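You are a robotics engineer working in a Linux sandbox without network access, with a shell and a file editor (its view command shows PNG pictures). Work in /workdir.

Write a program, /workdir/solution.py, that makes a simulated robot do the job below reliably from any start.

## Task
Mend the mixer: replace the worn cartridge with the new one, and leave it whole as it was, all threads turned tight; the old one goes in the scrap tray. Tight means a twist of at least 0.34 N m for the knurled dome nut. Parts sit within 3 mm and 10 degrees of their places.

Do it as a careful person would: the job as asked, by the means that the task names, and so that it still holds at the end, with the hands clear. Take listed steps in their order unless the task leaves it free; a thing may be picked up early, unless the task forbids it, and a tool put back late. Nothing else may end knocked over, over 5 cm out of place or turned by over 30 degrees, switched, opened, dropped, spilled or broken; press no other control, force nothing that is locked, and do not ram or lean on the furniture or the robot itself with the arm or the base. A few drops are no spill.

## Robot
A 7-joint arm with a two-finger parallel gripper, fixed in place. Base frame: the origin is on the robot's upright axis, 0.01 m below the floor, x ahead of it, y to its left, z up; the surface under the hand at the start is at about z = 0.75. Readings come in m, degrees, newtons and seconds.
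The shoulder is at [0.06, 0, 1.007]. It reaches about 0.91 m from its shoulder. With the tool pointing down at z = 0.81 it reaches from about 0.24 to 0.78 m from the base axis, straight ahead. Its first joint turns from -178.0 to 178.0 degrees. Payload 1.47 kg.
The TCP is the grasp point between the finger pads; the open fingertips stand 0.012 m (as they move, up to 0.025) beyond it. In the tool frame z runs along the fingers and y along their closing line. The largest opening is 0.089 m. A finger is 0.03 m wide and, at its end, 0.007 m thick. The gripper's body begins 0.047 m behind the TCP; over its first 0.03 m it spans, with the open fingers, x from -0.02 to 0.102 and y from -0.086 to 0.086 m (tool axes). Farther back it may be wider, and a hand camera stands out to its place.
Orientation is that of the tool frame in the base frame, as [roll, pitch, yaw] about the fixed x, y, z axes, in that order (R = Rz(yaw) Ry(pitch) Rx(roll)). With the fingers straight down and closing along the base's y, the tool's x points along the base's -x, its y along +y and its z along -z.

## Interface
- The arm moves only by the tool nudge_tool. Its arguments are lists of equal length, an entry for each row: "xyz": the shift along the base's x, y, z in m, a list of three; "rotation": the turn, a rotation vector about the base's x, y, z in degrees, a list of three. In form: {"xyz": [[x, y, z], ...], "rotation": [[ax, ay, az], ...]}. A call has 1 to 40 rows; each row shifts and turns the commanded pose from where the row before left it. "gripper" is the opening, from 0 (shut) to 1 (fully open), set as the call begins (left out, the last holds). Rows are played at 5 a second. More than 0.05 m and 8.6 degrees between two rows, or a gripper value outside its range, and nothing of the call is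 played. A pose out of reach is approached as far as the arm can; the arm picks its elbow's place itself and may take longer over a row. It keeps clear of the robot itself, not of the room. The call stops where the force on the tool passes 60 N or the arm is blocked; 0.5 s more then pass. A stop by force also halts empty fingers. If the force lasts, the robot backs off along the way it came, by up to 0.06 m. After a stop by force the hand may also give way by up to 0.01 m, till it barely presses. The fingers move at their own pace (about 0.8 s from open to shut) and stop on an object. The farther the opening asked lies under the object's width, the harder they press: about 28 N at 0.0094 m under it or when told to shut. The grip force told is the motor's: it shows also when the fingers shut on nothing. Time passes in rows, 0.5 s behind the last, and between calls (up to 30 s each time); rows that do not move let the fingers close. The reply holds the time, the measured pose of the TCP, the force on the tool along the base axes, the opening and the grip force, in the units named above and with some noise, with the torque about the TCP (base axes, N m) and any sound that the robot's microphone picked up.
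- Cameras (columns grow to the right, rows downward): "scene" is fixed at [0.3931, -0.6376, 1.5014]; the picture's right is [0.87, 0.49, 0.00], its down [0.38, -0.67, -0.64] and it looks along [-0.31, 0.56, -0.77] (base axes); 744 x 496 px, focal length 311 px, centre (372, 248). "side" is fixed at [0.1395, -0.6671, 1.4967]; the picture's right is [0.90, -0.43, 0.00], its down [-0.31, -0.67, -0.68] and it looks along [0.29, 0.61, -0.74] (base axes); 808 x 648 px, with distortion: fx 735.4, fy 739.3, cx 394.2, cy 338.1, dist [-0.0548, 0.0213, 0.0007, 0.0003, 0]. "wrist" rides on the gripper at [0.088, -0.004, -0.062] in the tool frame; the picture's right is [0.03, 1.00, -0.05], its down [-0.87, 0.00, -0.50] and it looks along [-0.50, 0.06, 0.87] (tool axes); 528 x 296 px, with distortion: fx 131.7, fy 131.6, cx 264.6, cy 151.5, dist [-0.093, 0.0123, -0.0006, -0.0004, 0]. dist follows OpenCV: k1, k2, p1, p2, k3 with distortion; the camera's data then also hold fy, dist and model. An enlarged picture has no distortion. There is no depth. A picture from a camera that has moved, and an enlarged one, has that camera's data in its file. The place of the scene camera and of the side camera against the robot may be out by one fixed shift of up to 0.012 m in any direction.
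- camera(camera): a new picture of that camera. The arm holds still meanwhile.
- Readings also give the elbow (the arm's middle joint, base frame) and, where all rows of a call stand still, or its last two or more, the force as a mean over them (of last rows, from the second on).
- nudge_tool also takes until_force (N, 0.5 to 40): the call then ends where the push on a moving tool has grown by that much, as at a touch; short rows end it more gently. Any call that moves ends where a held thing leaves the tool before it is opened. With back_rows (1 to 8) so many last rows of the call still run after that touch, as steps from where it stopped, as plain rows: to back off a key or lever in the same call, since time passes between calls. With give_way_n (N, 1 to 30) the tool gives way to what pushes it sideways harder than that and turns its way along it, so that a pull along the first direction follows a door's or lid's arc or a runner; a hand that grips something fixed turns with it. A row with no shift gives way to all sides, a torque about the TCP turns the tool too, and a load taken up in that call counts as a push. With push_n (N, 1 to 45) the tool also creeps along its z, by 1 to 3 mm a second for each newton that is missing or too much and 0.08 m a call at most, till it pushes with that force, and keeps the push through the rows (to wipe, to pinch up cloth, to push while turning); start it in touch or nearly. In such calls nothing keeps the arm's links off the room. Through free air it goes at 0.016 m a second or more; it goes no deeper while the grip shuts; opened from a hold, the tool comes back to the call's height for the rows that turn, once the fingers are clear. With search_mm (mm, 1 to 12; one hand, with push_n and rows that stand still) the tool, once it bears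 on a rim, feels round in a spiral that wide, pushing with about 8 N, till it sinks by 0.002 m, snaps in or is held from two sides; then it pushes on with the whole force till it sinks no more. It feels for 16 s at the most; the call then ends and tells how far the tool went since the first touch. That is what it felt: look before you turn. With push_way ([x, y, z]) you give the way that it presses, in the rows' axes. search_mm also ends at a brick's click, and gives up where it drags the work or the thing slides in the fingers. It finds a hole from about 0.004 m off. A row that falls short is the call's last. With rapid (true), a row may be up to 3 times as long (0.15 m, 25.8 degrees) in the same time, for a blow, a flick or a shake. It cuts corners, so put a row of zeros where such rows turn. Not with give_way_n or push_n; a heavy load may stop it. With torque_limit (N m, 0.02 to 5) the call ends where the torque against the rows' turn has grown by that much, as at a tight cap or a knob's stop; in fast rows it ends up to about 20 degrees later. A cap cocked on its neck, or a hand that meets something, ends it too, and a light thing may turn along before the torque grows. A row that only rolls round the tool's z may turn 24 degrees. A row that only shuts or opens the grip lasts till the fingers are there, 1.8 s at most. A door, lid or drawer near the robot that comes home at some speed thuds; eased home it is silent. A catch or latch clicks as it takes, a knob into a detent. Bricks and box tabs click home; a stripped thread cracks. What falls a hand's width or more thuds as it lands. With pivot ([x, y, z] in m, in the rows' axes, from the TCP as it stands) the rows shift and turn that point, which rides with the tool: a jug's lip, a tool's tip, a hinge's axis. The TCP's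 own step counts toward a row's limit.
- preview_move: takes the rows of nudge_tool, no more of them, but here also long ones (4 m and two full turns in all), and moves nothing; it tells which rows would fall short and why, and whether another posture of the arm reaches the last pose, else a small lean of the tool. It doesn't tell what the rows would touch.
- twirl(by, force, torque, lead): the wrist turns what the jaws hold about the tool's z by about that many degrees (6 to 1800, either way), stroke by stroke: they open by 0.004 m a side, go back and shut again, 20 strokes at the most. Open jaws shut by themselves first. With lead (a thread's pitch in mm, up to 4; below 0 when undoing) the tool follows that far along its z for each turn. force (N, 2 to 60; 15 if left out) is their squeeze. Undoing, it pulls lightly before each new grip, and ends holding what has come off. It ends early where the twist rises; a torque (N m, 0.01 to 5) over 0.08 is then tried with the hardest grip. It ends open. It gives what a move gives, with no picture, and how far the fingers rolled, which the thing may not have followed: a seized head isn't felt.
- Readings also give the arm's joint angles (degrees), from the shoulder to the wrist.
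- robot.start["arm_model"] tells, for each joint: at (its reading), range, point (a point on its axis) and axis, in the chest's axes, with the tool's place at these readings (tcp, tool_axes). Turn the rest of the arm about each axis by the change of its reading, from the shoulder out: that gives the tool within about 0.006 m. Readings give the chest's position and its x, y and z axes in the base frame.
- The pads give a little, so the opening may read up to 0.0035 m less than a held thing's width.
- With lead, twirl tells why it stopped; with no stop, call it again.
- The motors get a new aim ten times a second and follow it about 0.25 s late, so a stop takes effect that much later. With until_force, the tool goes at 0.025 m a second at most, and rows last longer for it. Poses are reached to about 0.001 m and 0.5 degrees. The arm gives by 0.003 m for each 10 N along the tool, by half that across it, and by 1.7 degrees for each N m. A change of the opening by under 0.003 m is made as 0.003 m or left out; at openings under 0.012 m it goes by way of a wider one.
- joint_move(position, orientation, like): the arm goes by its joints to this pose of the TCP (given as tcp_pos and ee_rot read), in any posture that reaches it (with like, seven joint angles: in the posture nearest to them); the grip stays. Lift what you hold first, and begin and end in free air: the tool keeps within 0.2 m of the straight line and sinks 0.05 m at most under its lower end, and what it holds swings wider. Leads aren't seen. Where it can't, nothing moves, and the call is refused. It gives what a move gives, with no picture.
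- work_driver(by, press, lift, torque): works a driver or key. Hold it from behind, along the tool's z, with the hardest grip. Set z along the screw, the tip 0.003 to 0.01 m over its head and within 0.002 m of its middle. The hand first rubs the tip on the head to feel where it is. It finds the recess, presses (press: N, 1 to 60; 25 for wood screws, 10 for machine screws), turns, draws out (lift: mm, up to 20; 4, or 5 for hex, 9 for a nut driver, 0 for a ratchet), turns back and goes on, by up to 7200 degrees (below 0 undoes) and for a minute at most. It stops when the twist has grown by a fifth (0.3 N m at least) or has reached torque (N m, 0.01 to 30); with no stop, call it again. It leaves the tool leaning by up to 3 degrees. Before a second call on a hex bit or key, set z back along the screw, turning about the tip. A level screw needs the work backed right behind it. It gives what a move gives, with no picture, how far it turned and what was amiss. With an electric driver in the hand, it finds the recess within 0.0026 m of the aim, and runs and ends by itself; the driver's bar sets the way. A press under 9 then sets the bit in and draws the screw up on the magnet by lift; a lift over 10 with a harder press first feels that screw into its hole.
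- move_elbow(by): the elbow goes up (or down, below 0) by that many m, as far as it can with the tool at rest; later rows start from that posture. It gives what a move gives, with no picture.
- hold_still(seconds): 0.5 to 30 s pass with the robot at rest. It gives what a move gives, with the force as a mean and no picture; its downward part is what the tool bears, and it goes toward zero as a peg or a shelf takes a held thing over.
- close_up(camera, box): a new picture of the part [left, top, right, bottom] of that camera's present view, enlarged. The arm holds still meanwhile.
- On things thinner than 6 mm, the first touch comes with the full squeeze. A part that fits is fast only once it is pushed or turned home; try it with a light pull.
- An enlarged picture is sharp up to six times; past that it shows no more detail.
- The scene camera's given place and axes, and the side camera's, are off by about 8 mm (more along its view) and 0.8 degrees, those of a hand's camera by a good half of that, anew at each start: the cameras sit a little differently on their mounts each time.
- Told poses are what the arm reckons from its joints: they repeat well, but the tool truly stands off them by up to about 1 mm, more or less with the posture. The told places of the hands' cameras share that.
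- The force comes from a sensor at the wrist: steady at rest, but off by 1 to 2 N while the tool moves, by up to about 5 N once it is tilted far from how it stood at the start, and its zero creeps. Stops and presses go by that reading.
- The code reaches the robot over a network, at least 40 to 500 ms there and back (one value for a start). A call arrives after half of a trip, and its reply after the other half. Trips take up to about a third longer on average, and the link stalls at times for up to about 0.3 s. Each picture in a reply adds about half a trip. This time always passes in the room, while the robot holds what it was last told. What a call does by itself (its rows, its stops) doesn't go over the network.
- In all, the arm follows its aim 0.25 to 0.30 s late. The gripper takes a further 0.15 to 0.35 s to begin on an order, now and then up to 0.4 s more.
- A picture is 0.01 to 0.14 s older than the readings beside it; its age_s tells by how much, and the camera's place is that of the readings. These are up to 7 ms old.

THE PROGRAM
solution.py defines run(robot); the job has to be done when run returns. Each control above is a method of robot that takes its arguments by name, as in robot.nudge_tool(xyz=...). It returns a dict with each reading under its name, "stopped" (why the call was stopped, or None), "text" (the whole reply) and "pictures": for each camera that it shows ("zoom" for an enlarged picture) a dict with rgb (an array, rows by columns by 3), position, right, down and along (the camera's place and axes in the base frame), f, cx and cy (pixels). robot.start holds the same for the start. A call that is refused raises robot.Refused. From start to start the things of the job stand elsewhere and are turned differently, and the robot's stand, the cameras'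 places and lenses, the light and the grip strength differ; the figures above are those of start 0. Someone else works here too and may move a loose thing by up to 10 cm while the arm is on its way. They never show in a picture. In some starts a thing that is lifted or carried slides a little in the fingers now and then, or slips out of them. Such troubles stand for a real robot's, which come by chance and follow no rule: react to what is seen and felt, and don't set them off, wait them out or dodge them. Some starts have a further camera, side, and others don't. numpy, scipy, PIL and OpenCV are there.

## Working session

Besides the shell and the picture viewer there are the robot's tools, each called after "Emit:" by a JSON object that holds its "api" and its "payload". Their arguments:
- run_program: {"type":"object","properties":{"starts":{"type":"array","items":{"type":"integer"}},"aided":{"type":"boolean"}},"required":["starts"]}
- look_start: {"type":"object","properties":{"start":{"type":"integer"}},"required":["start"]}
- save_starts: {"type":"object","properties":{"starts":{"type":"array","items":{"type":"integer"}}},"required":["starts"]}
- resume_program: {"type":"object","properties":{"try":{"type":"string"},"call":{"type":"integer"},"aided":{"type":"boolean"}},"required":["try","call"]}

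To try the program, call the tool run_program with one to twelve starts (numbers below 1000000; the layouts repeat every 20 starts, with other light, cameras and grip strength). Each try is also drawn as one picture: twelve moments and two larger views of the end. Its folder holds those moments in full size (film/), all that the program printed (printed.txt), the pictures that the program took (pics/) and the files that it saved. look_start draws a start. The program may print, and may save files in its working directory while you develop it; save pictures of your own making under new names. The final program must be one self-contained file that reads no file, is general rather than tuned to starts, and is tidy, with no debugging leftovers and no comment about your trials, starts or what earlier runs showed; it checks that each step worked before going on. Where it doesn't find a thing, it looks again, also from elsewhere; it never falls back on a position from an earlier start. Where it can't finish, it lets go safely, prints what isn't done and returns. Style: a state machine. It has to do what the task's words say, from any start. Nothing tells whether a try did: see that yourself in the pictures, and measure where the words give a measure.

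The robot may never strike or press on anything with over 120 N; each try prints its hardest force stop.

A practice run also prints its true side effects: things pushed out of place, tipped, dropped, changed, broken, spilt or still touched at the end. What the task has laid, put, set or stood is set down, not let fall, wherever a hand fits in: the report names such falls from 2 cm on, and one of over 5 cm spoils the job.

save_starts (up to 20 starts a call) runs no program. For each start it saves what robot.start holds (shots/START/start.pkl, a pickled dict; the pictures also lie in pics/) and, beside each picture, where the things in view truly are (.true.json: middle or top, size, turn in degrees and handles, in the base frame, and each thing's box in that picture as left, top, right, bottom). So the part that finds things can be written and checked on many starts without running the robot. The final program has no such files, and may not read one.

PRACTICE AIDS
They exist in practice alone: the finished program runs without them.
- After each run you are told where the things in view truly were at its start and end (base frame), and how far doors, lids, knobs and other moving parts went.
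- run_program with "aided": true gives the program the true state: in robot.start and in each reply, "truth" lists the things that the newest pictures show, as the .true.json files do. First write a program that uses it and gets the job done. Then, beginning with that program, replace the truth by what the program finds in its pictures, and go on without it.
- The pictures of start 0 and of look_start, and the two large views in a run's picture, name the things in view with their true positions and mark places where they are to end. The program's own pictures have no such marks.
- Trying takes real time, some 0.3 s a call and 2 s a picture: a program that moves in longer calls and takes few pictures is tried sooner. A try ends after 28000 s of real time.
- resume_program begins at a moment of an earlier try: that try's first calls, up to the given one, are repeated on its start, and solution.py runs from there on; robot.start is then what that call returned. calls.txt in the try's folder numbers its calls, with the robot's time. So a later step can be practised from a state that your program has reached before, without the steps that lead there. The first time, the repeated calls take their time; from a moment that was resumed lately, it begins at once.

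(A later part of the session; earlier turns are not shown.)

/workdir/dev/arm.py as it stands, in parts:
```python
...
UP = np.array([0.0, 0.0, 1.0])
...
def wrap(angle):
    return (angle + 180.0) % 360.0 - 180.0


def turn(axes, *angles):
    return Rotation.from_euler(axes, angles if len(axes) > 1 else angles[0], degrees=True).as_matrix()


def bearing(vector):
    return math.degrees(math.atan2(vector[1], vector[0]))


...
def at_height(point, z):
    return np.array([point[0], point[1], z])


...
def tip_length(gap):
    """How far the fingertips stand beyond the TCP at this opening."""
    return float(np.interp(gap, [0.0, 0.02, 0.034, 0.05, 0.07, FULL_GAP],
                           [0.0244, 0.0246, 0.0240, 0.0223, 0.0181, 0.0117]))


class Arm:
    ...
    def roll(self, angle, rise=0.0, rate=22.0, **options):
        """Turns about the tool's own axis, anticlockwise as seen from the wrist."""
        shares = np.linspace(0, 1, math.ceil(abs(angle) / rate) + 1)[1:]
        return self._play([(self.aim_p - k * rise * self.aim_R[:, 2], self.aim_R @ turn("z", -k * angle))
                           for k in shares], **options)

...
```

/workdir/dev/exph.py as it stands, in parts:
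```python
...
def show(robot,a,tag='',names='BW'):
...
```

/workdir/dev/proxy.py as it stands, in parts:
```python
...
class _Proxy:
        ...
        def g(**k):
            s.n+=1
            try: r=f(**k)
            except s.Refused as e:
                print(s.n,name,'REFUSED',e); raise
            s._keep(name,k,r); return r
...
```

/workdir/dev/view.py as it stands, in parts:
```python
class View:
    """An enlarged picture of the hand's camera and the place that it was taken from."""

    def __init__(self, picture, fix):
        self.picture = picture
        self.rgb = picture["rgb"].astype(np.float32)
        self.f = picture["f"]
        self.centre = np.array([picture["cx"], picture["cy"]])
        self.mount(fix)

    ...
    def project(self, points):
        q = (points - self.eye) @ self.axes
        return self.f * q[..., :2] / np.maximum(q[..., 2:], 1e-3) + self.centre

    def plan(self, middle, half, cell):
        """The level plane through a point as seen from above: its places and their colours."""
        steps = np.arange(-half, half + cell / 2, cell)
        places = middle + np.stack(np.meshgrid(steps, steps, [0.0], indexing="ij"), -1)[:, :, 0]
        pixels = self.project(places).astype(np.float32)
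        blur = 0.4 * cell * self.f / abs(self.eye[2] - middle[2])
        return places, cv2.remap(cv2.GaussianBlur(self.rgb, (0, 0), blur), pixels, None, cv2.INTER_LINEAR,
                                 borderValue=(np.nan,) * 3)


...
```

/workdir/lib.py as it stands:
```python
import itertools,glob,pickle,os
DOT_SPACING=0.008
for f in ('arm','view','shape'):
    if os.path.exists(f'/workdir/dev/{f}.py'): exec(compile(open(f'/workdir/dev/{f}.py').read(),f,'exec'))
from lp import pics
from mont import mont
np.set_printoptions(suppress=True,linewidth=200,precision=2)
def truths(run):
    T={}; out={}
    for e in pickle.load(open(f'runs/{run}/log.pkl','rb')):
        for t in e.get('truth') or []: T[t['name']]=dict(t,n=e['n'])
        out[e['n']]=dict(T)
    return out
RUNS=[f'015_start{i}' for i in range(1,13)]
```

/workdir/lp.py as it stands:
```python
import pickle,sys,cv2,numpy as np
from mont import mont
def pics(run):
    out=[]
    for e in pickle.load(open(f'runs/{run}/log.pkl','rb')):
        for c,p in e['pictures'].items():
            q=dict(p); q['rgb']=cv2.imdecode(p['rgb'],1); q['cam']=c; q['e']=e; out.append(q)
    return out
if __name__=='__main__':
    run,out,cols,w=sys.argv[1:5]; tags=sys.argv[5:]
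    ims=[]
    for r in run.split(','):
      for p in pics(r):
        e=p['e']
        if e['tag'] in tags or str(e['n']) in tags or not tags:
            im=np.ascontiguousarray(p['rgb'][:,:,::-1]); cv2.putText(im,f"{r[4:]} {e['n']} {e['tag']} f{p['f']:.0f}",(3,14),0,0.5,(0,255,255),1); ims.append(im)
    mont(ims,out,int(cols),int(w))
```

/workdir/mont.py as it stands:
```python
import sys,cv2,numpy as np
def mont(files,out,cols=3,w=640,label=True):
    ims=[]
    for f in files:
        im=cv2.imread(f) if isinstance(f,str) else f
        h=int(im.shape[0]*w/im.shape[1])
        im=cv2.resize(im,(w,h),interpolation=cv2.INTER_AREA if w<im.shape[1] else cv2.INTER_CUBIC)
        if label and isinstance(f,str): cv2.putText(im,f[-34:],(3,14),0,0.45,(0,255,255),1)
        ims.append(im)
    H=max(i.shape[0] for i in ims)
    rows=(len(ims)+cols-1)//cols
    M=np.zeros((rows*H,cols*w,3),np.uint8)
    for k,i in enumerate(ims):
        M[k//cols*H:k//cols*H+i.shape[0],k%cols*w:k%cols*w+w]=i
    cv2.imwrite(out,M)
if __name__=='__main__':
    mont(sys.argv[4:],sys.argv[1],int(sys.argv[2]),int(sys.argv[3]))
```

View /workdir/v/a.png

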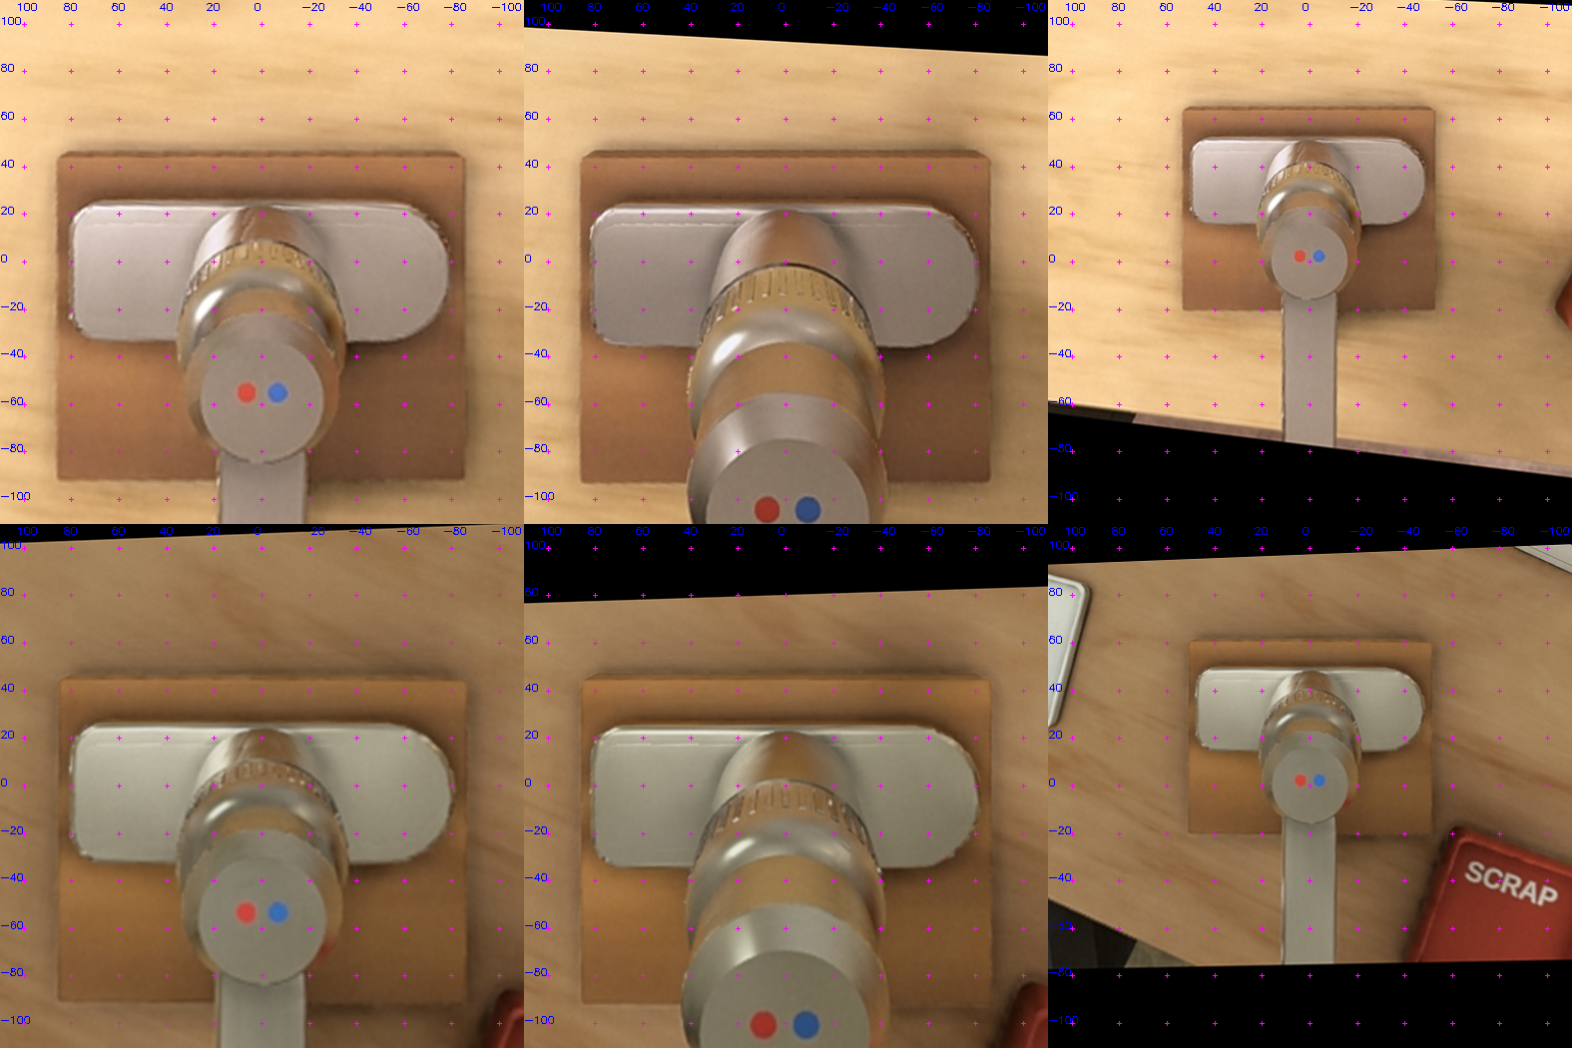

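```bash
cd /workdir && cat > dev/shape.py <<'E'


def unit(vectors):
    return vectors / (np.linalg.norm(vectors, axis=-1, keepdims=True) + 1e-12)


def along(a, b, spacing):
    count = max(1, round(np.linalg.norm(b - a) / spacing))
    return a + (b - a) * ((np.arange(count) + 0.5) / count)[:, None]


class Turned:
    """A solid of revolution, from its section as (radius, height) corners in mm, anticlockwise."""

    def __init__(self, section, lift=0.0):
        self.section = np.array(section, float) + [0.0, lift]
        self.mask = cv2.erode(cv2.fillPoly(np.zeros((700, 320), np.uint8), [np.int32(np.round(
            4 * (self.section * [side, 1] + [40, 5]))) for side in (1, -1)], 1), np.ones((5, 5)))

    def contains(self, q):
        cells = 4 * np.stack([q[..., 2] + 5, np.hypot(q[..., 0], q[..., 1]) + 40])
        return ndimage.map_coordinates(self.mask, cells, order=0) > 0

    def edges(self):
        """Bits of edge: a point, its direction and the normals of the two faces that meet there."""
        corners = np.insert(self.section, 1, 0.0, axis=1)
        ends = np.roll(corners, -1, axis=0)
        normals = unit(np.cross([0.0, 1.0, 0.0], ends - corners))
        for i, (corner, end) in enumerate(zip(corners, ends)):
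            for angle in np.linspace(0, 360, round(2.5 * corner[0]), endpoint=False):
                yield np.array([corner, [0, 1, 0], normals[i - 1], normals[i]]) @ turn("z", angle)
            facets = [normals[i] @ turn("z", side) for side in (-5, 5)]
            for point, angle in itertools.product(along(corner, end, 2.5), range(0, 360, 10)):
                yield np.array([point, unit(end - corner), *facets]) @ turn("z", angle)


class Block:
    """A convex solid, from its corners in mm."""

    def __init__(self, corners, spacing=2.5):
        self.hull = ConvexHull(list(corners))
        self.spacing = spacing

    def contains(self, q):
        faces = np.unique(self.hull.equations.round(6), axis=0)
        return (q @ faces[:, :3].T + faces[:, 3] < -0.5).all(-1)

    def edges(self):
        hull = self.hull
        for i, others in enumerate(hull.neighbors):
            for j in others[others > i]:
                normals = hull.equations[[i, j], :3]
                if normals[0] @ normals[1] < 0.9999:
                    a, b = hull.points[np.intersect1d(hull.simplices[i], hull.simplices[j])]
                    for point in along(a, b, self.spacing):
                        yield np.array([point, unit(b - a), *normals])


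class Shape:
    """A thing made of solids. Its z runs up its axis, its x away from the spout, handle or rib."""

    def __init__(self, *solids):
        self.solids = solids
        self.bits = np.array([bit for solid in solids for bit in solid.edges()])

    def outline(self, view, pose, scale):
        """Points and directions, in the thing's own axes, of the edges that the view can show."""
        points, _, first, second = np.moveaxis(self.bits, 1, 0)
        sight = unit((view.eye - pose.p) @ pose.R / (0.001 * scale) - points)
        a, b = (first * sight).sum(1), (second * sight).sum(1)
        shown = np.flatnonzero((a * b < 0) | ((first * second).sum(1) < 0.87) & (np.maximum(a, b) > 0))
        rays = points[shown, None] + sight[shown, None] * np.geomspace(1.0, 160.0, 30)[:, None]
        hidden = np.any([solid.contains(rays) for solid in self.solids], (0, 2))
        bits = self.bits[shown[~hidden]]
        bits = bits[view.shows(pose.place(bits[:, 0] * 0.001 * scale))]
        return bits[:, 0] * 0.001 * scale, bits[:, 1]


@dataclass
class Pose:
    p: np.ndarray
    R: np.ndarray
    match: float = 0.0

    def place(self, points):
        return self.p + points @ self.R.T

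    @property
    def heading(self):
        return bearing(self.R[:, 0])


def agreement(view, points, directions, blur):
    """How well the picture's edges run along these bits of edge, from -1 to 1."""
    pixels = view.project(points)
    step = (view.project(points + 0.001 * directions) - pixels) @ [1, 1j]
    found = ndimage.map_coordinates(view.edges(blur), np.moveaxis(pixels[..., ::-1], -1, 0), order=1)
    return -(found * np.exp(-2j * np.angle(step))).real.sum(-1) / (points.shape[-2] + 10)


def scan(view, shape, scale, guesses, half, cell):
    """Each guess shifted to where it matches best within a level square; the best first."""
    steps = np.arange(-half, half + cell / 2, cell)
    shifts = np.array(list(itertools.product(steps, steps, [0.0])))
    found = []
    for guess in guesses:
        points, directions = shape.outline(view, guess, scale)
        thin = slice(None, None, 1 + len(points) // 160)
        blur = round(0.6 * cell * view.f / np.linalg.norm(view.eye - guess.p) + 0.5)
        match = agreement(view, guess.place(points[thin]) + shifts[:, None], directions[thin] @ guess.R.T, blur)
        found.append(Pose(guess.p + shifts[match.argmax()], guess.R, match.max()))
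    return sorted(found, key=lambda pose: -pose.match)


def refine(views, shape, scale, pose, freedom):
    """The nearby pose that matches best; each row of freedom is one step's shift (mm) and turn (degrees)."""
    def moved(x):
        step = x @ freedom
        return Pose(pose.p + 0.001 * step[:3], Rotation.from_rotvec(step[3:], degrees=True).as_matrix() @ pose.R)

    def mismatch(x):
        trial = moved(x)
        return -np.mean([agreement(view, trial.place(points), directions @ trial.R.T, blur)
                         for view, (points, directions) in zip(views, outlines)])

    for blur in (3, 1, 0):
        outlines = [shape.outline(view, pose, scale) for view in views]
        simplex = np.eye(len(freedom) + 1, len(freedom), -1) * 0.3 * (1 + blur)
        result = optimize.minimize(mismatch, simplex[0], method="Nelder-Mead",
                                   options={"initial_simplex": simplex, "xatol": 0.03, "fatol": 1.0})
        pose = moved(result.x)
    return Pose(pose.p, pose.R, -result.fun)
E
python3 - <<'E'
s=open('/workdir/dev/view.py').read()
s=s.replace('''    def __init__(self, picture, fix):
        self.picture = picture
''','''    def __init__(self, picture, fix, hand, gap):
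        self.picture, self.hand, self.gap = picture, hand, gap
        self.edge_maps = {}
''')
s=s.replace('''    def plan(self''','''    def shows(self, points):
        """Which points lie in the picture and are not behind a finger."""
        pixels = self.project(points)
        inside = ((pixels > 2) & (pixels < np.array(self.rgb.shape[1::-1]) - 3)).all(-1)
        rays = points[..., None, :] + (self.eye - points)[..., None, :] * np.linspace(0, 0.9, 40)[:, None]
        x, y, z = np.moveaxis((rays - self.hand.p) @ self.hand.R, -1, 0)
        out, back = np.abs(y) - self.gap / 2, tip_length(self.gap) + 0.001 - z
        return inside & ~((np.abs(x) < 0.016) & (back > 0) & (out > -0.001) & (out < 0.009 + 0.3 * back)).any(-1)

    def edges(self, blur):
        """For each pixel a complex number: how much of an edge it is, at twice the angle of its normal."""
        if not self.edge_maps:
            smooth = cv2.GaussianBlur(np.log(self.rgb + 25.0), (0, 0), 0.8)
            slope = cv2.Sobel(smooth, -1, 1, 0) + 1j * cv2.Sobel(smooth, -1, 0, 1)
            slope = 3 * slope - 2 * slope.mean(-1, keepdims=True)
            energy = (np.abs(slope) ** 2).sum(-1)
            self.edge_maps[0] = (slope ** 2).sum(-1) / (ndimage.maximum_filter(energy, 5) + 5 * np.median(energy))
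        if blur not in self.edge_maps:
            self.edge_maps[blur] = ndimage.gaussian_filter(self.edge_maps[0], blur)
        return self.edge_maps[blur]

    def plan(self''')
open('/workdir/dev/view.py','w').write(s)
s=open('/workdir/lib.py').read()
s=s.replace("DOT_SPACING=0.008","DOT_SPACING=0.008\nfrom dataclasses import dataclass\nfrom scipy.spatial import ConvexHull")
s+='''
CAL=pickle.load(open('/workdir/cal.pkl','rb'))
def mkview(p,fix):
    e=p['e']; x=e['extra']; return View(p,fix,Pose(x['p'],x['R']),x['gap'])
def draw(v,shape,pose,s,text='',k=2):
    im=cv2.resize(np.ascontiguousarray(v.picture['rgb'][:,:,::-1]),None,fx=k,fy=k,interpolation=cv2.INTER_CUBIC)
    pts,_=shape.outline(v,pose,s)
    for q in v.project(pose.place(pts)): cv2.circle(im,tuple(int(round(((a+.5)*k-.5)*8)) for a in q),8,(255,0,255),-1,cv2.LINE_AA,3)
    cv2.putText(im,text,(3,18),0,.6,(0,255,255),2); return im
def crop(im,v,p,rad,k=2,out=400):
    q=(v.project(p)+.5)*k; r=rad*v.f/((p-v.eye)@v.axes[:,2])*k
    return cv2.resize(cv2.getRectSubPix(im,(int(2*r),int(2*r)),tuple(map(float,q))),(out,out))
LEVEL=np.array([[1,0,0,0,0,0],[0,1,0,0,0,0],[0,0,0,0,0,1.]])
def frame(run):
    C=CAL[run]; s=np.linalg.norm(C['dots'][0]-C['dots'][1])/.008; h=C['h']; c=C['dots'].mean(0)-turn('z',h)@[.002*s,0,.1472*s]
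    return C['fix'],s,c,h
'''
open('/workdir/lib.py','w').write(s)
E
cat > geo.py <<'E'
from lib import *
G=dict(nr=25.8,nk=21,ns=25,nsz=26,nmr=23,nmz=30.3,ntr=19,nh=32,nhole=12.5,nin=21,nroof=23,
 cr=17.5,ch=38,br=11.5,bh=46,sx=4.5,sy=4.5,sh=68,rx=19.9,ry=2.5,rz0=2,rz1=36,
 lr=21,lk=20,lc=16,lh=28,hx0=-14,hy0=11,hz0=25,ht0=8,hx1=-80,hy1=8.5,hz1=35,ht1=5,hx2=-86,hy2=4,
 bx0=-90,bx1=45,by=85,bz=16,px=27,py=78,pz=24,mr=25,mh=84,kr=20.5,kh=93,ki=18.2,kz=69,
 spx=-110,spy=10,spz=72,spz0=55,seatc=69,seatn=85.5,seatl=119.2)
def box(x,y,z): return itertools.product(x,y,z)
def nut(g,lift=0): return [Turned([(g['nin'],0),(g['nr'],0),(g['nr'],g['nk']),(g['ns'],g['nsz']),(g['nmr'],g['nmz']),(g['ntr'],g['nh']),(g['nhole'],g['nh']),(g['nhole'],g['nroof']),(g['nin'],g['nroof'])],lift)]
def cart(g,lift=0): return [Turned([(0,0),(g['cr'],0),(g['cr'],g['ch']),(g['br'],g['ch']),(g['br'],g['bh']),(0,g['bh'])],lift),Block(box((-g['sx'],g['sx']),(-g['sy'],g['sy']),(g['bh']+lift,g['sh']+lift)),1.5),Block(box((-g['rx'],-g['cr']),(-g['ry'],g['ry']),(g['rz0']+lift,g['rz1']+lift)))]
def lever(g,lift=0):
    z2=g['hz1']+(g['hz1']-g['hz0'])/(g['hx1']-g['hx0'])*(g['hx2']-g['hx1'])
    return [Turned([(0,0),(g['lr'],0),(g['lr'],g['lk']),(g['lc'],g['lh']),(0,g['lh'])],lift),Block([p for x,y,z,t in((g['hx0'],g['hy0'],g['hz0'],g['ht0']),(g['hx1'],g['hy1'],g['hz1'],g['ht0']),(g['hx2'],g['hy2'],z2,g['ht0'])) for p in box([x],(-y,y),(z+lift,z-t+lift))])]
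def body(g): return [Block(box((g['bx0'],g['bx1']),(-g['by'],g['by']),(0,g['bz'])),6),Block(box((-g['px'],g['px']),(-g['py'],g['py']),(g['bz'],g['pz'])),6),Turned([(0,g['pz']),(g['mr'],g['pz']),(g['mr'],g['mh']),(g['kr'],g['mh']),(g['kr'],g['kh']),(g['ki'],g['kh']),(g['ki'],g['kz']),(0,g['kz'])])]
def build(kind,g=G):
    if kind in('nut','cart','lever'): return Shape(*globals()[kind](g))
    return Shape(*(body(g)+(cart(g,g['seatc']) if kind>='m1' else [])+(nut(g,g['seatn']) if kind>='m2' else [])+(lever(g,g['seatl']) if kind>='m3' else [])))
KIND={'mixer':'m3','mixer_wide':'m3','nut_on':'m2','nut_on2':'m2','worn_in':'m1','new_in':'m1','empty':'m0','new_wide':'cart','new_top':'cart','new':'cart','nut_wide':'nut','nut':'nut','lever_wide':'lever','lever':'lever'}
def guess(kind,T,s,z0,name=None):
    if kind[0]=='m':
        t=T['mixer body']; R=turn('z',t['yaw']+90); return Pose(at_height(np.array(t['centre'])+.0325*s*R[:,0],z0),R)
    t=T[name or {'nut':'knurled dome nut','cart':'new cartridge','lever':'mixer lever'}[kind]]; R=turn('z',t['yaw']+90)
    return Pose(np.array(t['centre'])+(.0325*s*R[:,0] if kind=='lever' else 0)-UP*s*{'nut':.016,'cart':.034,'lever':.018}[kind],R)
if __name__=='__main__':
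    run='015_start1'; fix,s,c,h=frame(run); TT=truths(run); ims=[]
    import time
    for p in pics(run):
        tag=p['e']['tag']
        if tag in ('mixer','nut_on','worn_in','empty','new_wide','new_top','new','nut','lever','lever_wide','new_in','nut_wide'):
            v=mkview(p,fix); k=KIND[tag]; t0=time.time(); S=build(k); t1=time.time(); g=guess(k,TT[p['e']['n']],s,c[2]); f=refine([v],S,s,g,LEVEL)
            print(tag,(f.p-g.p)*1000,round(wrap(f.heading-g.heading),1),round(f.match,2),round(t1-t0,2),round(time.time()-t1,2))
            mid,rad={'m':([0,0,.075],.06),'n':([0,0,.016],.035),'c':([0,0,.034],.04),'l':([-.03,0,.02],.06)}[k[0]]
            ims.append(crop(draw(v,S,f,s),v,f.place(np.array(mid)*s),rad*s))
    mont(ims,'v/a.png',4,400)
E
python3 geo.py
```

```text
mixer [0.56 0.65 0.  ] 1.0 0.38 0.11 0.09
nut_on [0.3  0.61 0.  ] -0.1 0.35 0.09 0.07
worn_in [0.17 0.69 0.  ] -0.6 0.33 0.07 0.06
empty [0.14 0.69 0.  ] 2.0 0.28 0.04 0.05
new_wide [ 1.82 -0.06  0.  ] -2.6 0.46 0.03 0.05
new_top [ 1.22 -0.4   0.  ] 0.5 0.47 0.03 0.05
new [ 2.49 -0.8   0.  ] 0.4 0.52 0.03 0.05
new_in [0.38 0.78 0.  ] 1.8 0.36 0.07 0.06
nut_wide [ 0.87 -0.35  0.  ] 0.5 0.47 0.02 0.04
nut [3.17 0.33 0.  ] 2.5 0.28 0.02 0.05
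lever_wide [ 0.65 -0.11  0.  ] 0.8 0.45 0.02 0.04
lever [ 0.4  -0.01  0.  ] -1.7 0.49 0.02 0.04
```

View /workdir/v/a.png

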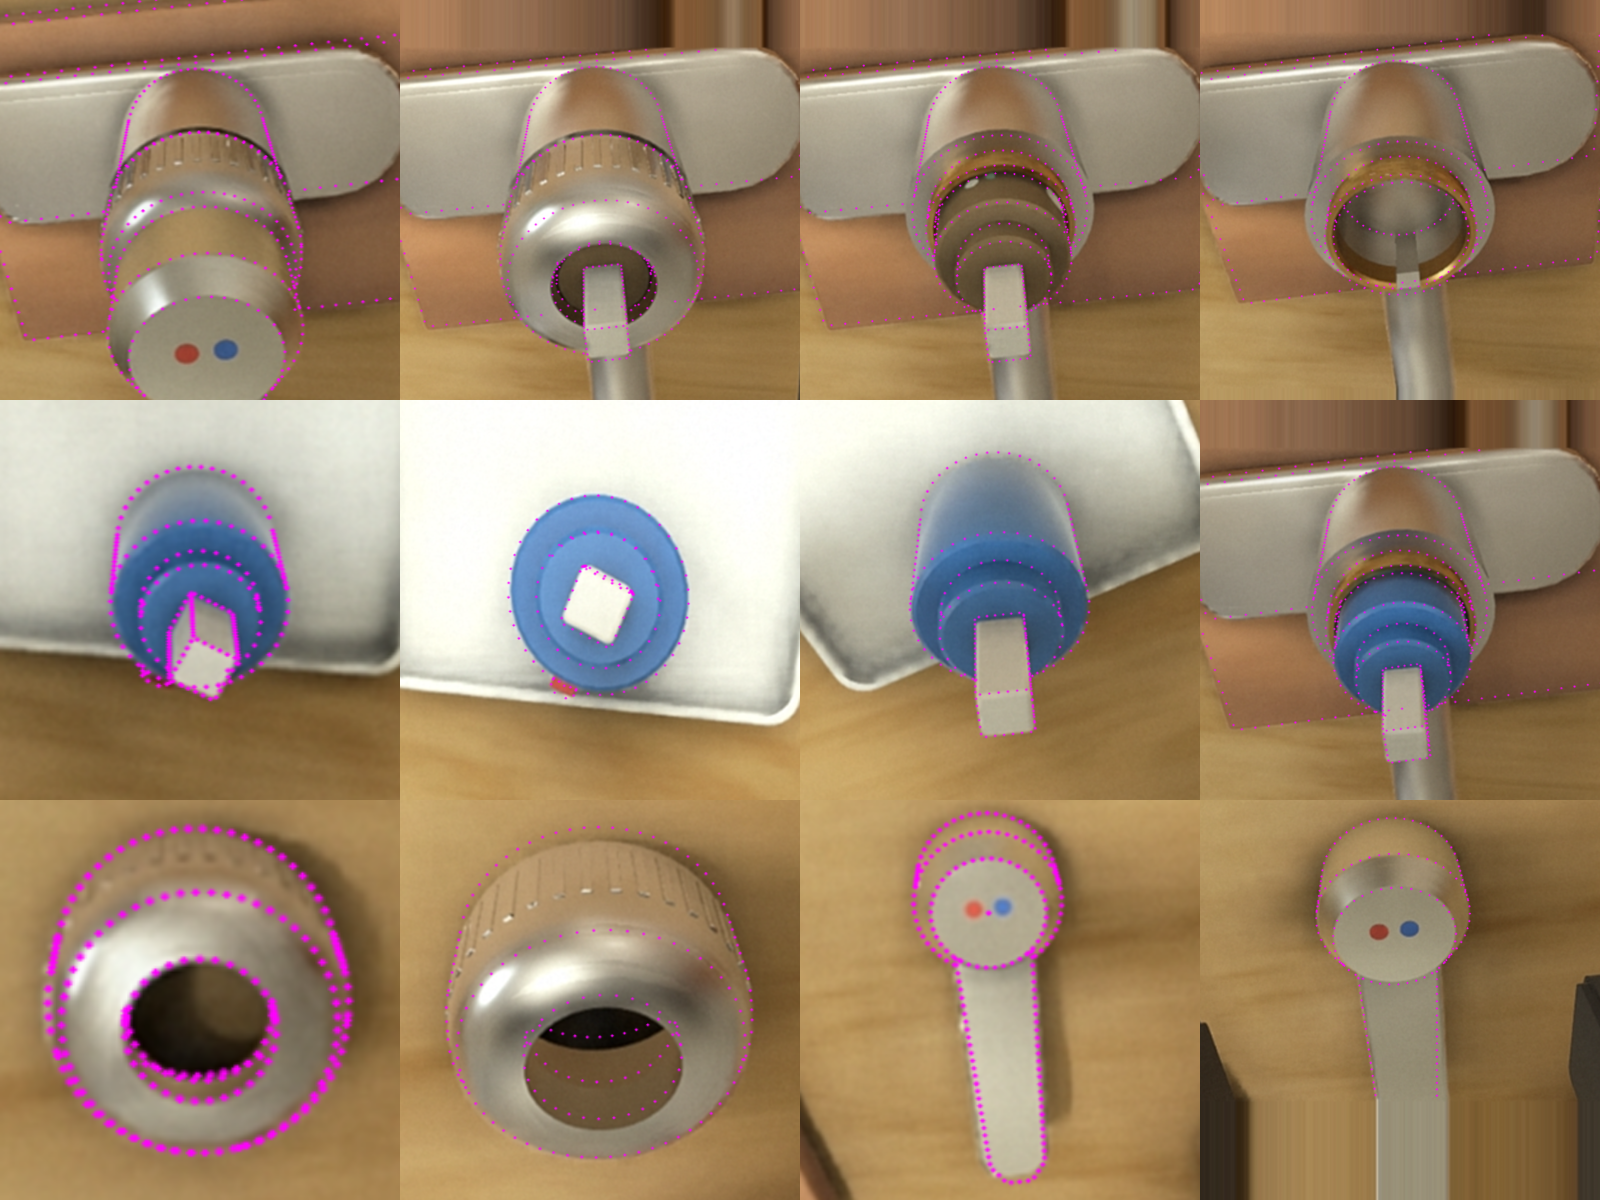

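```bash
cd /workdir && cat > tune.py <<'E'
from geo import *
import sys,json
which=sys.argv[1]
FREE=np.eye(6); XYZ=np.eye(6)[[0,1,2,5]]
groups=[]
for run in RUNS:
    fix,s,c,h=frame(run); TT=truths(run); P=[p for p in pics(run) if p['cam']=='zoom']
    for i,p in enumerate(P):
        tag=p['e']['tag']; n={'nut_on2':2,'worn_in':2,'empty':2,'new_wide':3,'nut_wide':2,'lever_wide':2,'mixer':1}.get(tag)
        if n and (KIND[tag][0]=='m')==(which=='m'):
            V=[mkview(q,fix) for q in P[i:i+n]]+([mkview(q,fix) for q in P if q['e']['tag']=='mixer_wide'] if tag=='mixer' else [])
            g=guess(KIND[tag],TT[P[i+n-1]['e']['n']],s,c[2])
            if np.linalg.norm(g.p-guess(KIND[tag],TT[p['e']['n']],s,c[2]).p)>.002: continue
            groups.append([KIND[tag],V,s,g,LEVEL if which=='m' else XYZ,g,run])
if which!='m':
    fix,s,c,h=frame('015_start5')
    for run,tag,k,g in(('016_start5','nut_over','nut',Pose(np.array([.567,-.116,.770])+turn('z',-14)[:,0]*.016,turn('z',-14)@turn('y',-90))),('017_start5','nut_over','nut',Pose(np.array([.577,-.118,.7765]),turn('y',180))),('016_start5','nut_side','nut',Pose(np.array([.541,-.115,.745]),np.eye(3))),('016_start5','lever_1','lever',Pose(np.array([.621,.049,.745]),turn('z',6)))):
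        V=[mkview(p,fix) for p in pics(run) if p['cam']=='zoom' and p['e']['tag']==tag]; groups+=[[k,V,s,g,FREE if 'over' in tag else XYZ,g,run]]*2
if os.path.exists('G.json'): G.update(json.load(open('G.json')))
def score(kinds,g,blur):
    S={k:build(k,g) for k in kinds}; t=[]
    for k,V,s,pose,*_ in groups:
        if k in S:
            for v in V:
                pts,d=S[k].outline(v,pose,s); t.append(agreement(v,pose.place(pts),d@pose.R.T,blur))
    return np.mean(t)
sets=[(['nut'],'nr ns nsz nmr nmz ntr nh nhole nin nroof'),(['cart'],'cr ch br bh sx sy sh rx ry rz1'),(['lever'],'lr lk lc hy0 hz0 ht0 hx1 hy1 hz1 hx2 hy2')] if which!='m' else [(['m0','m3'],'bx0 bx1 by bz px py pz'),(['m0','m1'],'mr mh kr kh ki kz'),(['m1'],'seatc'),(['m2'],'seatn'),(['m3'],'seatl')]
for rnd,(step,blur) in enumerate(((1,2),(.5,1),(.3,0),(.2,0))):
    S={k:build(k) for k in {g[0] for g in groups}}
    for g in groups:
        if rnd or g[0]!='nut': g[3]=refine(g[1],S[g[0]],g[2],g[5],g[4] if rnd else LEVEL)
    for kinds,names in sets:
        best=score(kinds,G,blur)
        for n in names.split():
            for d in(step,-step):
                k=0
                while k<3:
                    t=dict(G); t[n]=round(G[n]+d,2); sc=score(kinds,t,blur)
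                    if sc<=best+2e-4: break
                    best=sc; G[n]=t[n]; k+=1
                if k: break
        print(rnd,kinds,round(best,3),{n:G[n] for n in names.split()},flush=True)
for k in S:
    d=np.array([np.r_[(g[3].p-g[5].p)@g[1][-1].hand.R*1000,wrap(g[3].heading-g[5].heading),g[3].match] for g in groups if g[0]==k]); print(k,d.mean(0),d.std(0),d[:,4].min())
json.dump(G,open('G.json','w'))
E
time python3 tune.py p
```

```text
0 ['nut'] 0.259 {'nr': 25.8, 'ns': 23, 'nsz': 29, 'nmr': 23, 'nmz': 30.3, 'ntr': 19, 'nh': 32, 'nhole': 12.5, 'nin': 21, 'nroof': 22}
0 ['cart'] 0.288 {'cr': 17.5, 'ch': 37, 'br': 11.5, 'bh': 46, 'sx': 4.5, 'sy': 4.5, 'sh': 67, 'rx': 19.9, 'ry': 2.5, 'rz1': 33}
0 ['lever'] 0.321 {'lr': 21, 'lk': 20, 'lc': 16, 'hy0': 12, 'hz0': 23, 'ht0': 8, 'hx1': -82, 'hy1': 9.5, 'hz1': 33, 'hx2': -85, 'hy2': 4}
1 ['nut'] 0.362 {'nr': 25.8, 'ns': 23, 'nsz': 29, 'nmr': 22.0, 'nmz': 30.8, 'ntr': 18.5, 'nh': 32, 'nhole': 12.5, 'nin': 21.5, 'nroof': 22}
1 ['cart'] 0.402 {'cr': 17.5, 'ch': 36.5, 'br': 12.0, 'bh': 45.0, 'sx': 4.5, 'sy': 4.5, 'sh': 67, 'rx': 19.9, 'ry': 2.5, 'rz1': 33}
1 ['lever'] 0.452 {'lr': 21, 'lk': 20.5, 'lc': 16, 'hy0': 12, 'hz0': 23, 'ht0': 6.5, 'hx1': -82, 'hy1': 10.0, 'hz1': 33.5, 'hx2': -85, 'hy2': 4.5}
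2 ['nut'] 0.437 {'nr': 26.1, 'ns': 23.6, 'nsz': 29, 'nmr': 21.7, 'nmz': 30.8, 'ntr': 17.9, 'nh': 32, 'nhole': 12.5, 'nin': 21.5, 'nroof': 22}
2 ['cart'] 0.516 {'cr': 17.5, 'ch': 36.5, 'br': 12.0, 'bh': 45.0, 'sx': 4.5, 'sy': 4.5, 'sh': 67, 'rx': 19.9, 'ry': 2.5, 'rz1': 33}
2 ['lever'] 0.574 {'lr': 21, 'lk': 20.5, 'lc': 16, 'hy0': 12, 'hz0': 23.3, 'ht0': 5.6, 'hx1': -82, 'hy1': 10.0, 'hz1': 33.5, 'hx2': -85, 'hy2': 4.8}
3 ['nut'] 0.451 {'nr': 26.1, 'ns': 23.4, 'nsz': 29, 'nmr': 21.5, 'nmz': 30.8, 'ntr': 17.9, 'nh': 32, 'nhole': 12.5, 'nin': 21.5, 'nroof': 22}
3 ['cart'] 0.517 {'cr': 17.5, 'ch': 36.3, 'br': 12.0, 'bh': 45.0, 'sx': 4.5, 'sy': 4.5, 'sh': 67, 'rx': 19.9, 'ry': 2.5, 'rz1': 32.8}
3 ['lever'] 0.576 {'lr': 21, 'lk': 20.7, 'lc': 16, 'hy0': 12, 'hz0': 23.3, 'ht0': 5.2, 'hx1': -82, 'hy1': 10.0, 'hz1': 33.5, 'hx2': -85, 'hy2': 4.8}
nut [  0.15  -0.07  -0.13 -15.51   0.45] [ 1.    0.72  0.85 43.9   0.07] 0.3137640162687142
lever [ 0.32 -0.17  0.88  0.23  0.57] [0.71 0.4  0.58 0.43 0.03] 0.5213264494605827
cart [ 1.   -0.03  0.14  0.26  0.52] [0.97 0.74 0.64 0.54 0.03] 0.47184810956321027
real	0m31.747s
user	0m31.150s
sys	0m0.748s
```

```bash
cd /workdir && time python3 tune.py m
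```

```text
0 ['m0', 'm3'] 0.288 {'bx0': -91, 'bx1': 45, 'by': 86, 'bz': 16, 'px': 28, 'py': 78, 'pz': 26}
0 ['m0', 'm1'] 0.291 {'mr': 27, 'mh': 84, 'kr': 19.5, 'kh': 93, 'ki': 18.2, 'kz': 67}
0 ['m1'] 0.286 {'seatc': 69}
0 ['m2'] 0.275 {'seatn': 84.5}
0 ['m3'] 0.304 {'seatl': 119.2}
1 ['m0', 'm3'] 0.379 {'bx0': -91, 'bx1': 45, 'by': 85.5, 'bz': 16.5, 'px': 28.5, 'py': 78, 'pz': 26.5}
1 ['m0', 'm1'] 0.382 {'mr': 27, 'mh': 84, 'kr': 20.0, 'kh': 92.0, 'ki': 18.2, 'kz': 67}
1 ['m1'] 0.381 {'seatc': 69}
1 ['m2'] 0.368 {'seatn': 84.5}
1 ['m3'] 0.389 {'seatl': 118.7}
2 ['m0', 'm3'] 0.472 {'bx0': -90.7, 'bx1': 44.7, 'by': 85.5, 'bz': 16.5, 'px': 28.5, 'py': 77.7, 'pz': 26.5}
2 ['m0', 'm1'] 0.489 {'mr': 27, 'mh': 84.3, 'kr': 20.3, 'kh': 92.0, 'ki': 18.2, 'kz': 67}
2 ['m1'] 0.491 {'seatc': 68.7}
2 ['m2'] 0.448 {'seatn': 84.5}
2 ['m3'] 0.476 {'seatl': 118.7}
3 ['m0', 'm3'] 0.484 {'bx0': -90.7, 'bx1': 44.7, 'by': 85.5, 'bz': 16.5, 'px': 28.5, 'py': 77.7, 'pz': 26.7}
3 ['m0', 'm1'] 0.492 {'mr': 27, 'mh': 84.3, 'kr': 20.3, 'kh': 92.0, 'ki': 18.2, 'kz': 67}
3 ['m1'] 0.494 {'seatc': 68.7}
3 ['m2'] 0.45 {'seatn': 84.5}
3 ['m3'] 0.478 {'seatl': 118.7}
m0 [ 0.24 -0.62 -0.    0.22  0.49] [0.71 0.56 0.   0.31 0.02] 0.46280624573204665
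m3 [ 0.2  -0.6   0.    0.12  0.48] [0.67 0.7  0.   0.2  0.02] 0.4525587226190373
m1 [ 0.11 -0.55  0.    0.22  0.49] [0.67 0.49 0.   0.24 0.02] 0.4288447917356908
m2 [ 0.02 -0.39 -0.    0.23  0.45] [0.59 0.24 0.   0.23 0.01] 0.4284227545424325
real	1m15.548s
user	1m15.024s
sys	0m0.679s
```

```bash
cd /workdir && python3 - <<'E'
s=open('dev/shape.py').read()
s=s.replace('''def scan(view, shape, scale, guesses, half, cell):
    """Each guess shifted to where it matches best within a level square; the best first."""
    steps = np.arange(-half, half + cell / 2, cell)
    shifts = np.array(list(itertools.product(steps, steps, [0.0])))
''','''def scan(view, shape, scale, guesses, half, cell, plane):
    """Each guess shifted to where it matches best within a square of the plane; the best first."""
    steps = np.arange(-half, half + cell / 2, cell)
    shifts = np.array(list(itertools.product(steps, steps))) @ plane
''')
s+='''

def box(xs, ys, zs):
    return itertools.product(xs, ys, zs)


def body_solids():
    return [Block(box((-90.7, 44.7), (-85.5, 85.5), (0, 16.5)), 6),
            Block(box((-28.5, 28.5), (-77.7, 77.7), (16.5, 26.7)), 6),
            Turned([(0, 26.7), (27, 26.7), (27, 84.3), (20.3, 84.3), (20.3, 92), (18.2, 92), (18.2, 67), (0, 67)])]


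def cartridge_solids(lift=0.0):
    return [Turned([(0, 0), (17.5, 0), (17.5, 36.3), (12, 36.3), (12, 45), (0, 45)], lift),
            Block(box((-4.5, 4.5), (-4.5, 4.5), (45 + lift, 67.2 + lift)), 1.5),
            Block(box((-19.9, -17.5), (-2.5, 2.5), (2 + lift, 33 + lift)))]


def nut_solids(lift=0.0):
    return [Turned([(21.5, 0), (26, 0), (26, 21), (25.2, 25.5), (23.4, 29), (21.5, 30.8), (18, 32), (12.5, 32),
                    (12.5, 22), (21.5, 22)], lift)]


def lever_solids(lift=0.0):
    handle = [(-14, 12, 23.6), (-82, 10, 33.8), (-85, 4.8, 34.2)]
    return [Turned([(0, 0), (21, 0), (21, 21), (16, 28.3), (0, 28.3)], lift),
            Block(corner for x, y, z in handle for corner in box([x], (-y, y), (z + lift, z + lift - 5.5)))]
'''
open('dev/shape.py','w').write(s)
E
cat > t_hand.py <<'E'
from geo import *
S=dict(nut=Shape(*nut_solids()),cart=Shape(*cartridge_solids()),lever=Shape(*lever_solids()))
res={k:[] for k in S}; ims=[]
for run in RUNS:
    fix,s,c,h=frame(run); TT=truths(run)
    for p in pics(run):
        tag=p['e']['tag']
        if '_hand' in tag and p['cam']=='zoom':
            k={'nut':'nut','lev':'lever'}.get(tag[:3],'cart'); v=mkview(p,fix); H=v.hand
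            g=guess(k,TT[p['e']['n']],s,c[2],'worn cartridge' if 'worn' in tag else None)
            if k=='cart': g.p=g.p+.0012*g.R[:,0]
            rel=(g.p-H.p)@H.R; yaw=bearing(H.R[:,0])+(round(wrap(g.heading-bearing(H.R[:,0]))/90)*90 if k!='nut' else 0)
            g0=Pose(H.p+H.R@[0,0,rel[2]-.003],turn('z',yaw))
            gs=[Pose(H.p+T@(g0.p-H.p),T@g0.R) for T in [Rotation.from_rotvec(H.R[:,1]*a,degrees=True).as_matrix() for a in (0,)]]
            b=scan(v,S[k],s,gs,.010,.0007,H.R[:,[0,2]].T)[0]
            F=np.array([np.r_[H.R[:,0],0,0,0],np.r_[H.R[:,1],0,0,0],np.r_[H.R[:,2],0,0,0]])
            f1=refine([v],S[k],s,b,F)
            f=refine([v],S[k],s,f1,np.array(list(F)+[np.r_[np.cross(H.R[:,1],f1.p-H.p)*17.45,H.R[:,1]]]+([np.r_[0,0,0,H.R[:,2]]] if k=='lever' else [])))
            tilt=np.degrees(np.arcsin(f.R[:,2]@H.R[:,0]))
            r=np.r_[((f1.p-H.p)@H.R-rel*[1,0,1])*1000,f1.match,((f.p-H.p)@H.R-rel*[1,0,1])*1000,tilt,wrap(f.heading-g.heading)*(k=='lever'),f.match]; res[k].append(r)
            if abs(r[[0,2,4,6]]).max()>1.8 or abs(tilt)>2: print(run,tag,r); ims.append(draw(v,S[k],f,s,run+tag,1))
for k,r in res.items(): r=np.array(r); print(k,len(r),r.mean(0),r.std(0),r[:,-1].min())
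mont(ims[:12],'v/a.png',3,528)
E
time python3 t_hand.py
```

```text
015_start1 lever_hand0 [-1.86 -0.06  2.82  0.37 -1.65 -0.47  2.35  0.64 -0.46  0.4 ]
015_start1 worn_hand0 [-0.68 -0.27  0.83  0.28 -0.88 -1.07  4.96 -5.58  0.    0.36]
015_start1 new_hand0 [ 0.12  0.41 -0.37  0.5  -1.67  0.85  4.24 -3.21 -0.    0.49]
015_start1 lever_hand2 [-0.19 -0.13  1.56  0.44 -1.15 -0.09  1.32  2.03 -0.12  0.48]
015_start1 lever_hand3 [-1.14 -0.2   2.32  0.37 -1.44 -0.51  2.25  0.9   0.86  0.42]
015_start2 lever_hand0 [-1.35 -0.64  1.99  0.31 -1.75 -0.27  2.05  1.32 -0.44  0.4 ]
015_start2 lever_hand1 [-1.43 -0.35  3.06  0.43 -1.98 -0.2   3.09  1.54 -0.22  0.5 ]
015_start2 nut_hand1 [-1.62 -0.02  2.28  0.35 -1.26 -0.03  2.15 -0.8   0.    0.38]
015_start2 worn_hand0 [-4.37  0.49  3.96  0.27 -0.04  0.57  5.83 -6.92 -0.    0.32]
015_start2 new_hand0 [-2.35  0.22  3.77  0.39 -0.39  0.07  5.04 -3.55 -0.    0.43]
015_start2 nut_hand2 [-0.77 -0.54  1.88  0.33 -0.64 -0.51  2.06 -0.54  0.    0.34]
015_start3 lever_hand0 [-2.32 -0.51  3.5   0.37 -2.39 -0.14  3.15  0.89 -0.68  0.44]
015_start3 lever_hand1 [-0.17 -0.26  2.02  0.4  -1.91 -0.25  2.8   0.93 -0.88  0.46]
015_start3 nut_hand1 [-2.06 -0.4   2.45  0.41 -1.7  -0.31  2.23 -0.61  0.    0.42]
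015_start3 worn_hand0 [-0.08 -0.21  0.76  0.24 -1.28 -0.96  4.61 -4.5  -0.    0.29]
015_start3 new_hand0 [-0.94 -0.14 -0.01  0.5  -3.71 -0.81  4.41 -2.42 -0.    0.52]
015_start3 nut_hand2 [-2.11 -0.44  1.76  0.38 -1.92 -0.39  1.66 -0.37  0.    0.39]
015_start3 lever_hand2 [-1.05 -0.65  1.7   0.42 -2.77 -0.58  2.58  0.81 -0.87  0.47]
015_start3 lever_hand3 [-2.08 -0.13  3.56  0.35 -1.4  -0.5   2.5   1.3  -0.57  0.4 ]
015_start4 lever_hand1 [-0.88 -0.61  2.01  0.42 -0.7  -0.63  1.8   0.24  0.3   0.46]
015_start4 worn_hand0 [ 1.17 -0.61 -2.2   0.24  1.5  -0.48  1.68 -3.38 -0.    0.28]
015_start4 new_hand0 [-3.91  0.53  4.11  0.48 -2.95  0.45  4.74 -1.94 -0.    0.48]
015_start4 new_hand1 [-5.43  0.94  3.64  0.47 -5.71  0.94  3.4   0.38  0.    0.47]
015_start4 lever_hand2 [ 0.03 -0.05  1.61  0.45 -0.32  0.01  1.87  0.13 -0.04  0.45]
015_start5 lever_hand1 [-1.14 -0.39  2.28  0.49 -1.31 -0.05  1.96  1.39 -0.59  0.56]
015_start5 worn_hand0 [-7.15 -1.44  5.77  0.3  -5.46 -0.43 -4.08  8.59  0.    0.36]
015_start5 new_hand0 [-4.08  0.29  3.29  0.42 -2.47  0.12  4.37 -2.9   0.    0.47]
015_start6 worn_hand0 [-0.29 -0.28 -0.84  0.24  0.7  -0.73  3.49 -6.87 -0.    0.29]
015_start6 worn_hand1 [ 0.1  -0.05 -2.36  0.48  0.2  -0.07 -2.72  0.59  0.    0.49]
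015_start6 new_hand0 [ 0.54  0.24 -0.01  0.46 -3.17  1.36  2.91 -0.35  0.    0.47]
015_start6 new_hand1 [-1.3   0.06 -1.8   0.48 -1.31  0.05 -2.16  0.08  0.    0.49]
015_start7 lever_hand0 [-0.84 -0.08  1.68  0.37 -1.57  0.06  1.98  0.56 -0.16  0.41]
015_start7 lever_hand1 [ 0.01 -0.02  1.86  0.48 -0.33  0.03  1.76  1.06 -0.63  0.53]
015_start7 worn_hand0 [-0.17  0.28  0.02  0.32  1.83  0.38  1.16 -3.48 -0.    0.35]
015_start7 worn_hand1 [ 0.59 -0.   -1.63  0.52  0.63  0.02 -1.96  0.3  -0.    0.53]
015_start7 new_hand0 [ 0.06 -0.34  0.2   0.48 -0.97 -0.93  3.45 -3.3  -0.    0.46]
015_start7 new_hand1 [ 0.03  0.11 -0.3   0.52  0.75  0.08 -2.26  0.29 -0.    0.53]
015_start8 lever_hand1 [-0.34 -0.16  2.02  0.43 -0.68 -0.11  1.94  1.25 -0.69  0.53]
015_start8 worn_hand0 [-4.04 -0.39  4.11  0.29 -5.4  -0.5   2.71  2.77  0.    0.32]
015_start8 worn_hand1 [ 0.6  -0.16 -1.95  0.5   0.66 -0.14 -2.12  0.25  0.    0.51]
015_start8 new_hand0 [-2.84  1.18  2.65  0.33 -1.17  1.01  3.68 -3.37  0.    0.45]
015_start9 lever_hand0 [ 0.64 -0.2   1.47  0.39 -0.65  0.05  1.93  1.3  -0.7   0.47]
015_start9 lever_hand1 [-0.3   0.15  1.91  0.48 -0.72  0.17  2.05  0.73  0.72  0.53]
015_start9 worn_hand0 [-3.93  0.29  2.67  0.33  0.76  0.53  3.37 -5.73  0.    0.37]
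015_start9 worn_hand1 [ 0.92 -0.29 -1.45  0.5   1.07 -0.29 -2.16  0.48  0.    0.49]
015_start9 new_hand0 [-3.82  0.29  2.35  0.38 -5.44 -0.5  -3.19  8.36  0.    0.48]
015_start9 new_hand1 [ 1.04 -0.1  -1.66  0.52 -3.53  0.85  1.28  1.38 -0.    0.46]
015_start9 lever_hand2 [-0.04  0.29  2.04  0.51 -0.35  0.1   2.13  0.63  0.43  0.53]
015_start10 lever_hand0 [-1.95  0.16  3.3   0.35 -2.13  0.2   3.37  0.25  0.17  0.35]
015_start10 lever_hand1 [-2.41  0.42  2.24  0.44 -1.74 -0.09  1.68  0.26  0.54  0.48]
015_start10 worn_hand0 [-5.55  0.26  3.88  0.27 -0.8  -0.59  3.97 -4.94  0.    0.32]
015_start10 worn_hand1 [-0.51  0.04 -2.23  0.44 -0.55  0.01 -2.54  0.81  0.    0.45]
015_start10 new_hand0 [-4.39  1.01  2.48  0.4  -1.12 -0.39  3.64 -4.71  0.    0.46]
015_start10 nut_hand3 [-1.94  0.14  1.16  0.43 -1.87  0.12  1.15 -0.2   0.    0.43]
015_start11 worn_hand0 [-3.2   0.63  2.83  0.3  -4.18  0.7   1.48  2.62  0.    0.3 ]
015_start11 worn_hand1 [ 0.87 -0.12 -1.53  0.49  1.05 -0.13 -2.21  0.6  -0.    0.5 ]
015_start11 new_hand0 [-5.21 -0.65  3.17  0.35 -3.47 -0.39  4.45 -3.39  0.    0.42]
015_start12 nut_hand1 [ 0.8   0.31 -0.99  0.43  4.42  0.39 -2.29 -2.94  0.    0.37]
015_start12 worn_hand0 [-4.57  0.37  2.81  0.31 -5.53  0.86  0.98  2.91 -0.    0.33]
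015_start12 worn_hand1 [ 0.61 -0.01 -1.46  0.44 -1.1   0.62  2.68 -3.36 -0.    0.46]
015_start12 new_hand0 [-4.23  0.99  2.96  0.45 -2.77  0.77  3.79 -2.58 -0.    0.47]
015_start12 new_hand1 [-4.03  0.86  3.36  0.41 -4.57  0.86  2.69  1.14  0.    0.41]
nut 43 [-0.48 -0.08  0.84  0.4  -0.39 -0.07  0.89 -0.29  0.    0.41] [0.69 0.31 0.71 0.04 0.95 0.31 0.81 0.62 0.   0.04] 0.3286854480649753
cart 48 [-1.56  0.07  0.75  0.42 -1.33  0.04  1.13 -0.83  0.    0.44] [2.2  0.47 2.16 0.09 2.06 0.57 2.76 3.19 0.   0.08] 0.28199037526232396
lever 38 [-0.51 -0.05  1.67  0.41 -1.02 -0.05  1.72  0.93 -0.1   0.46] [0.92 0.32 0.87 0.06 0.76 0.26 0.72 0.48 0.53 0.06] 0.3507348848112997
real	0m11.590s
user	0m11.138s
sys	0m0.648s
```

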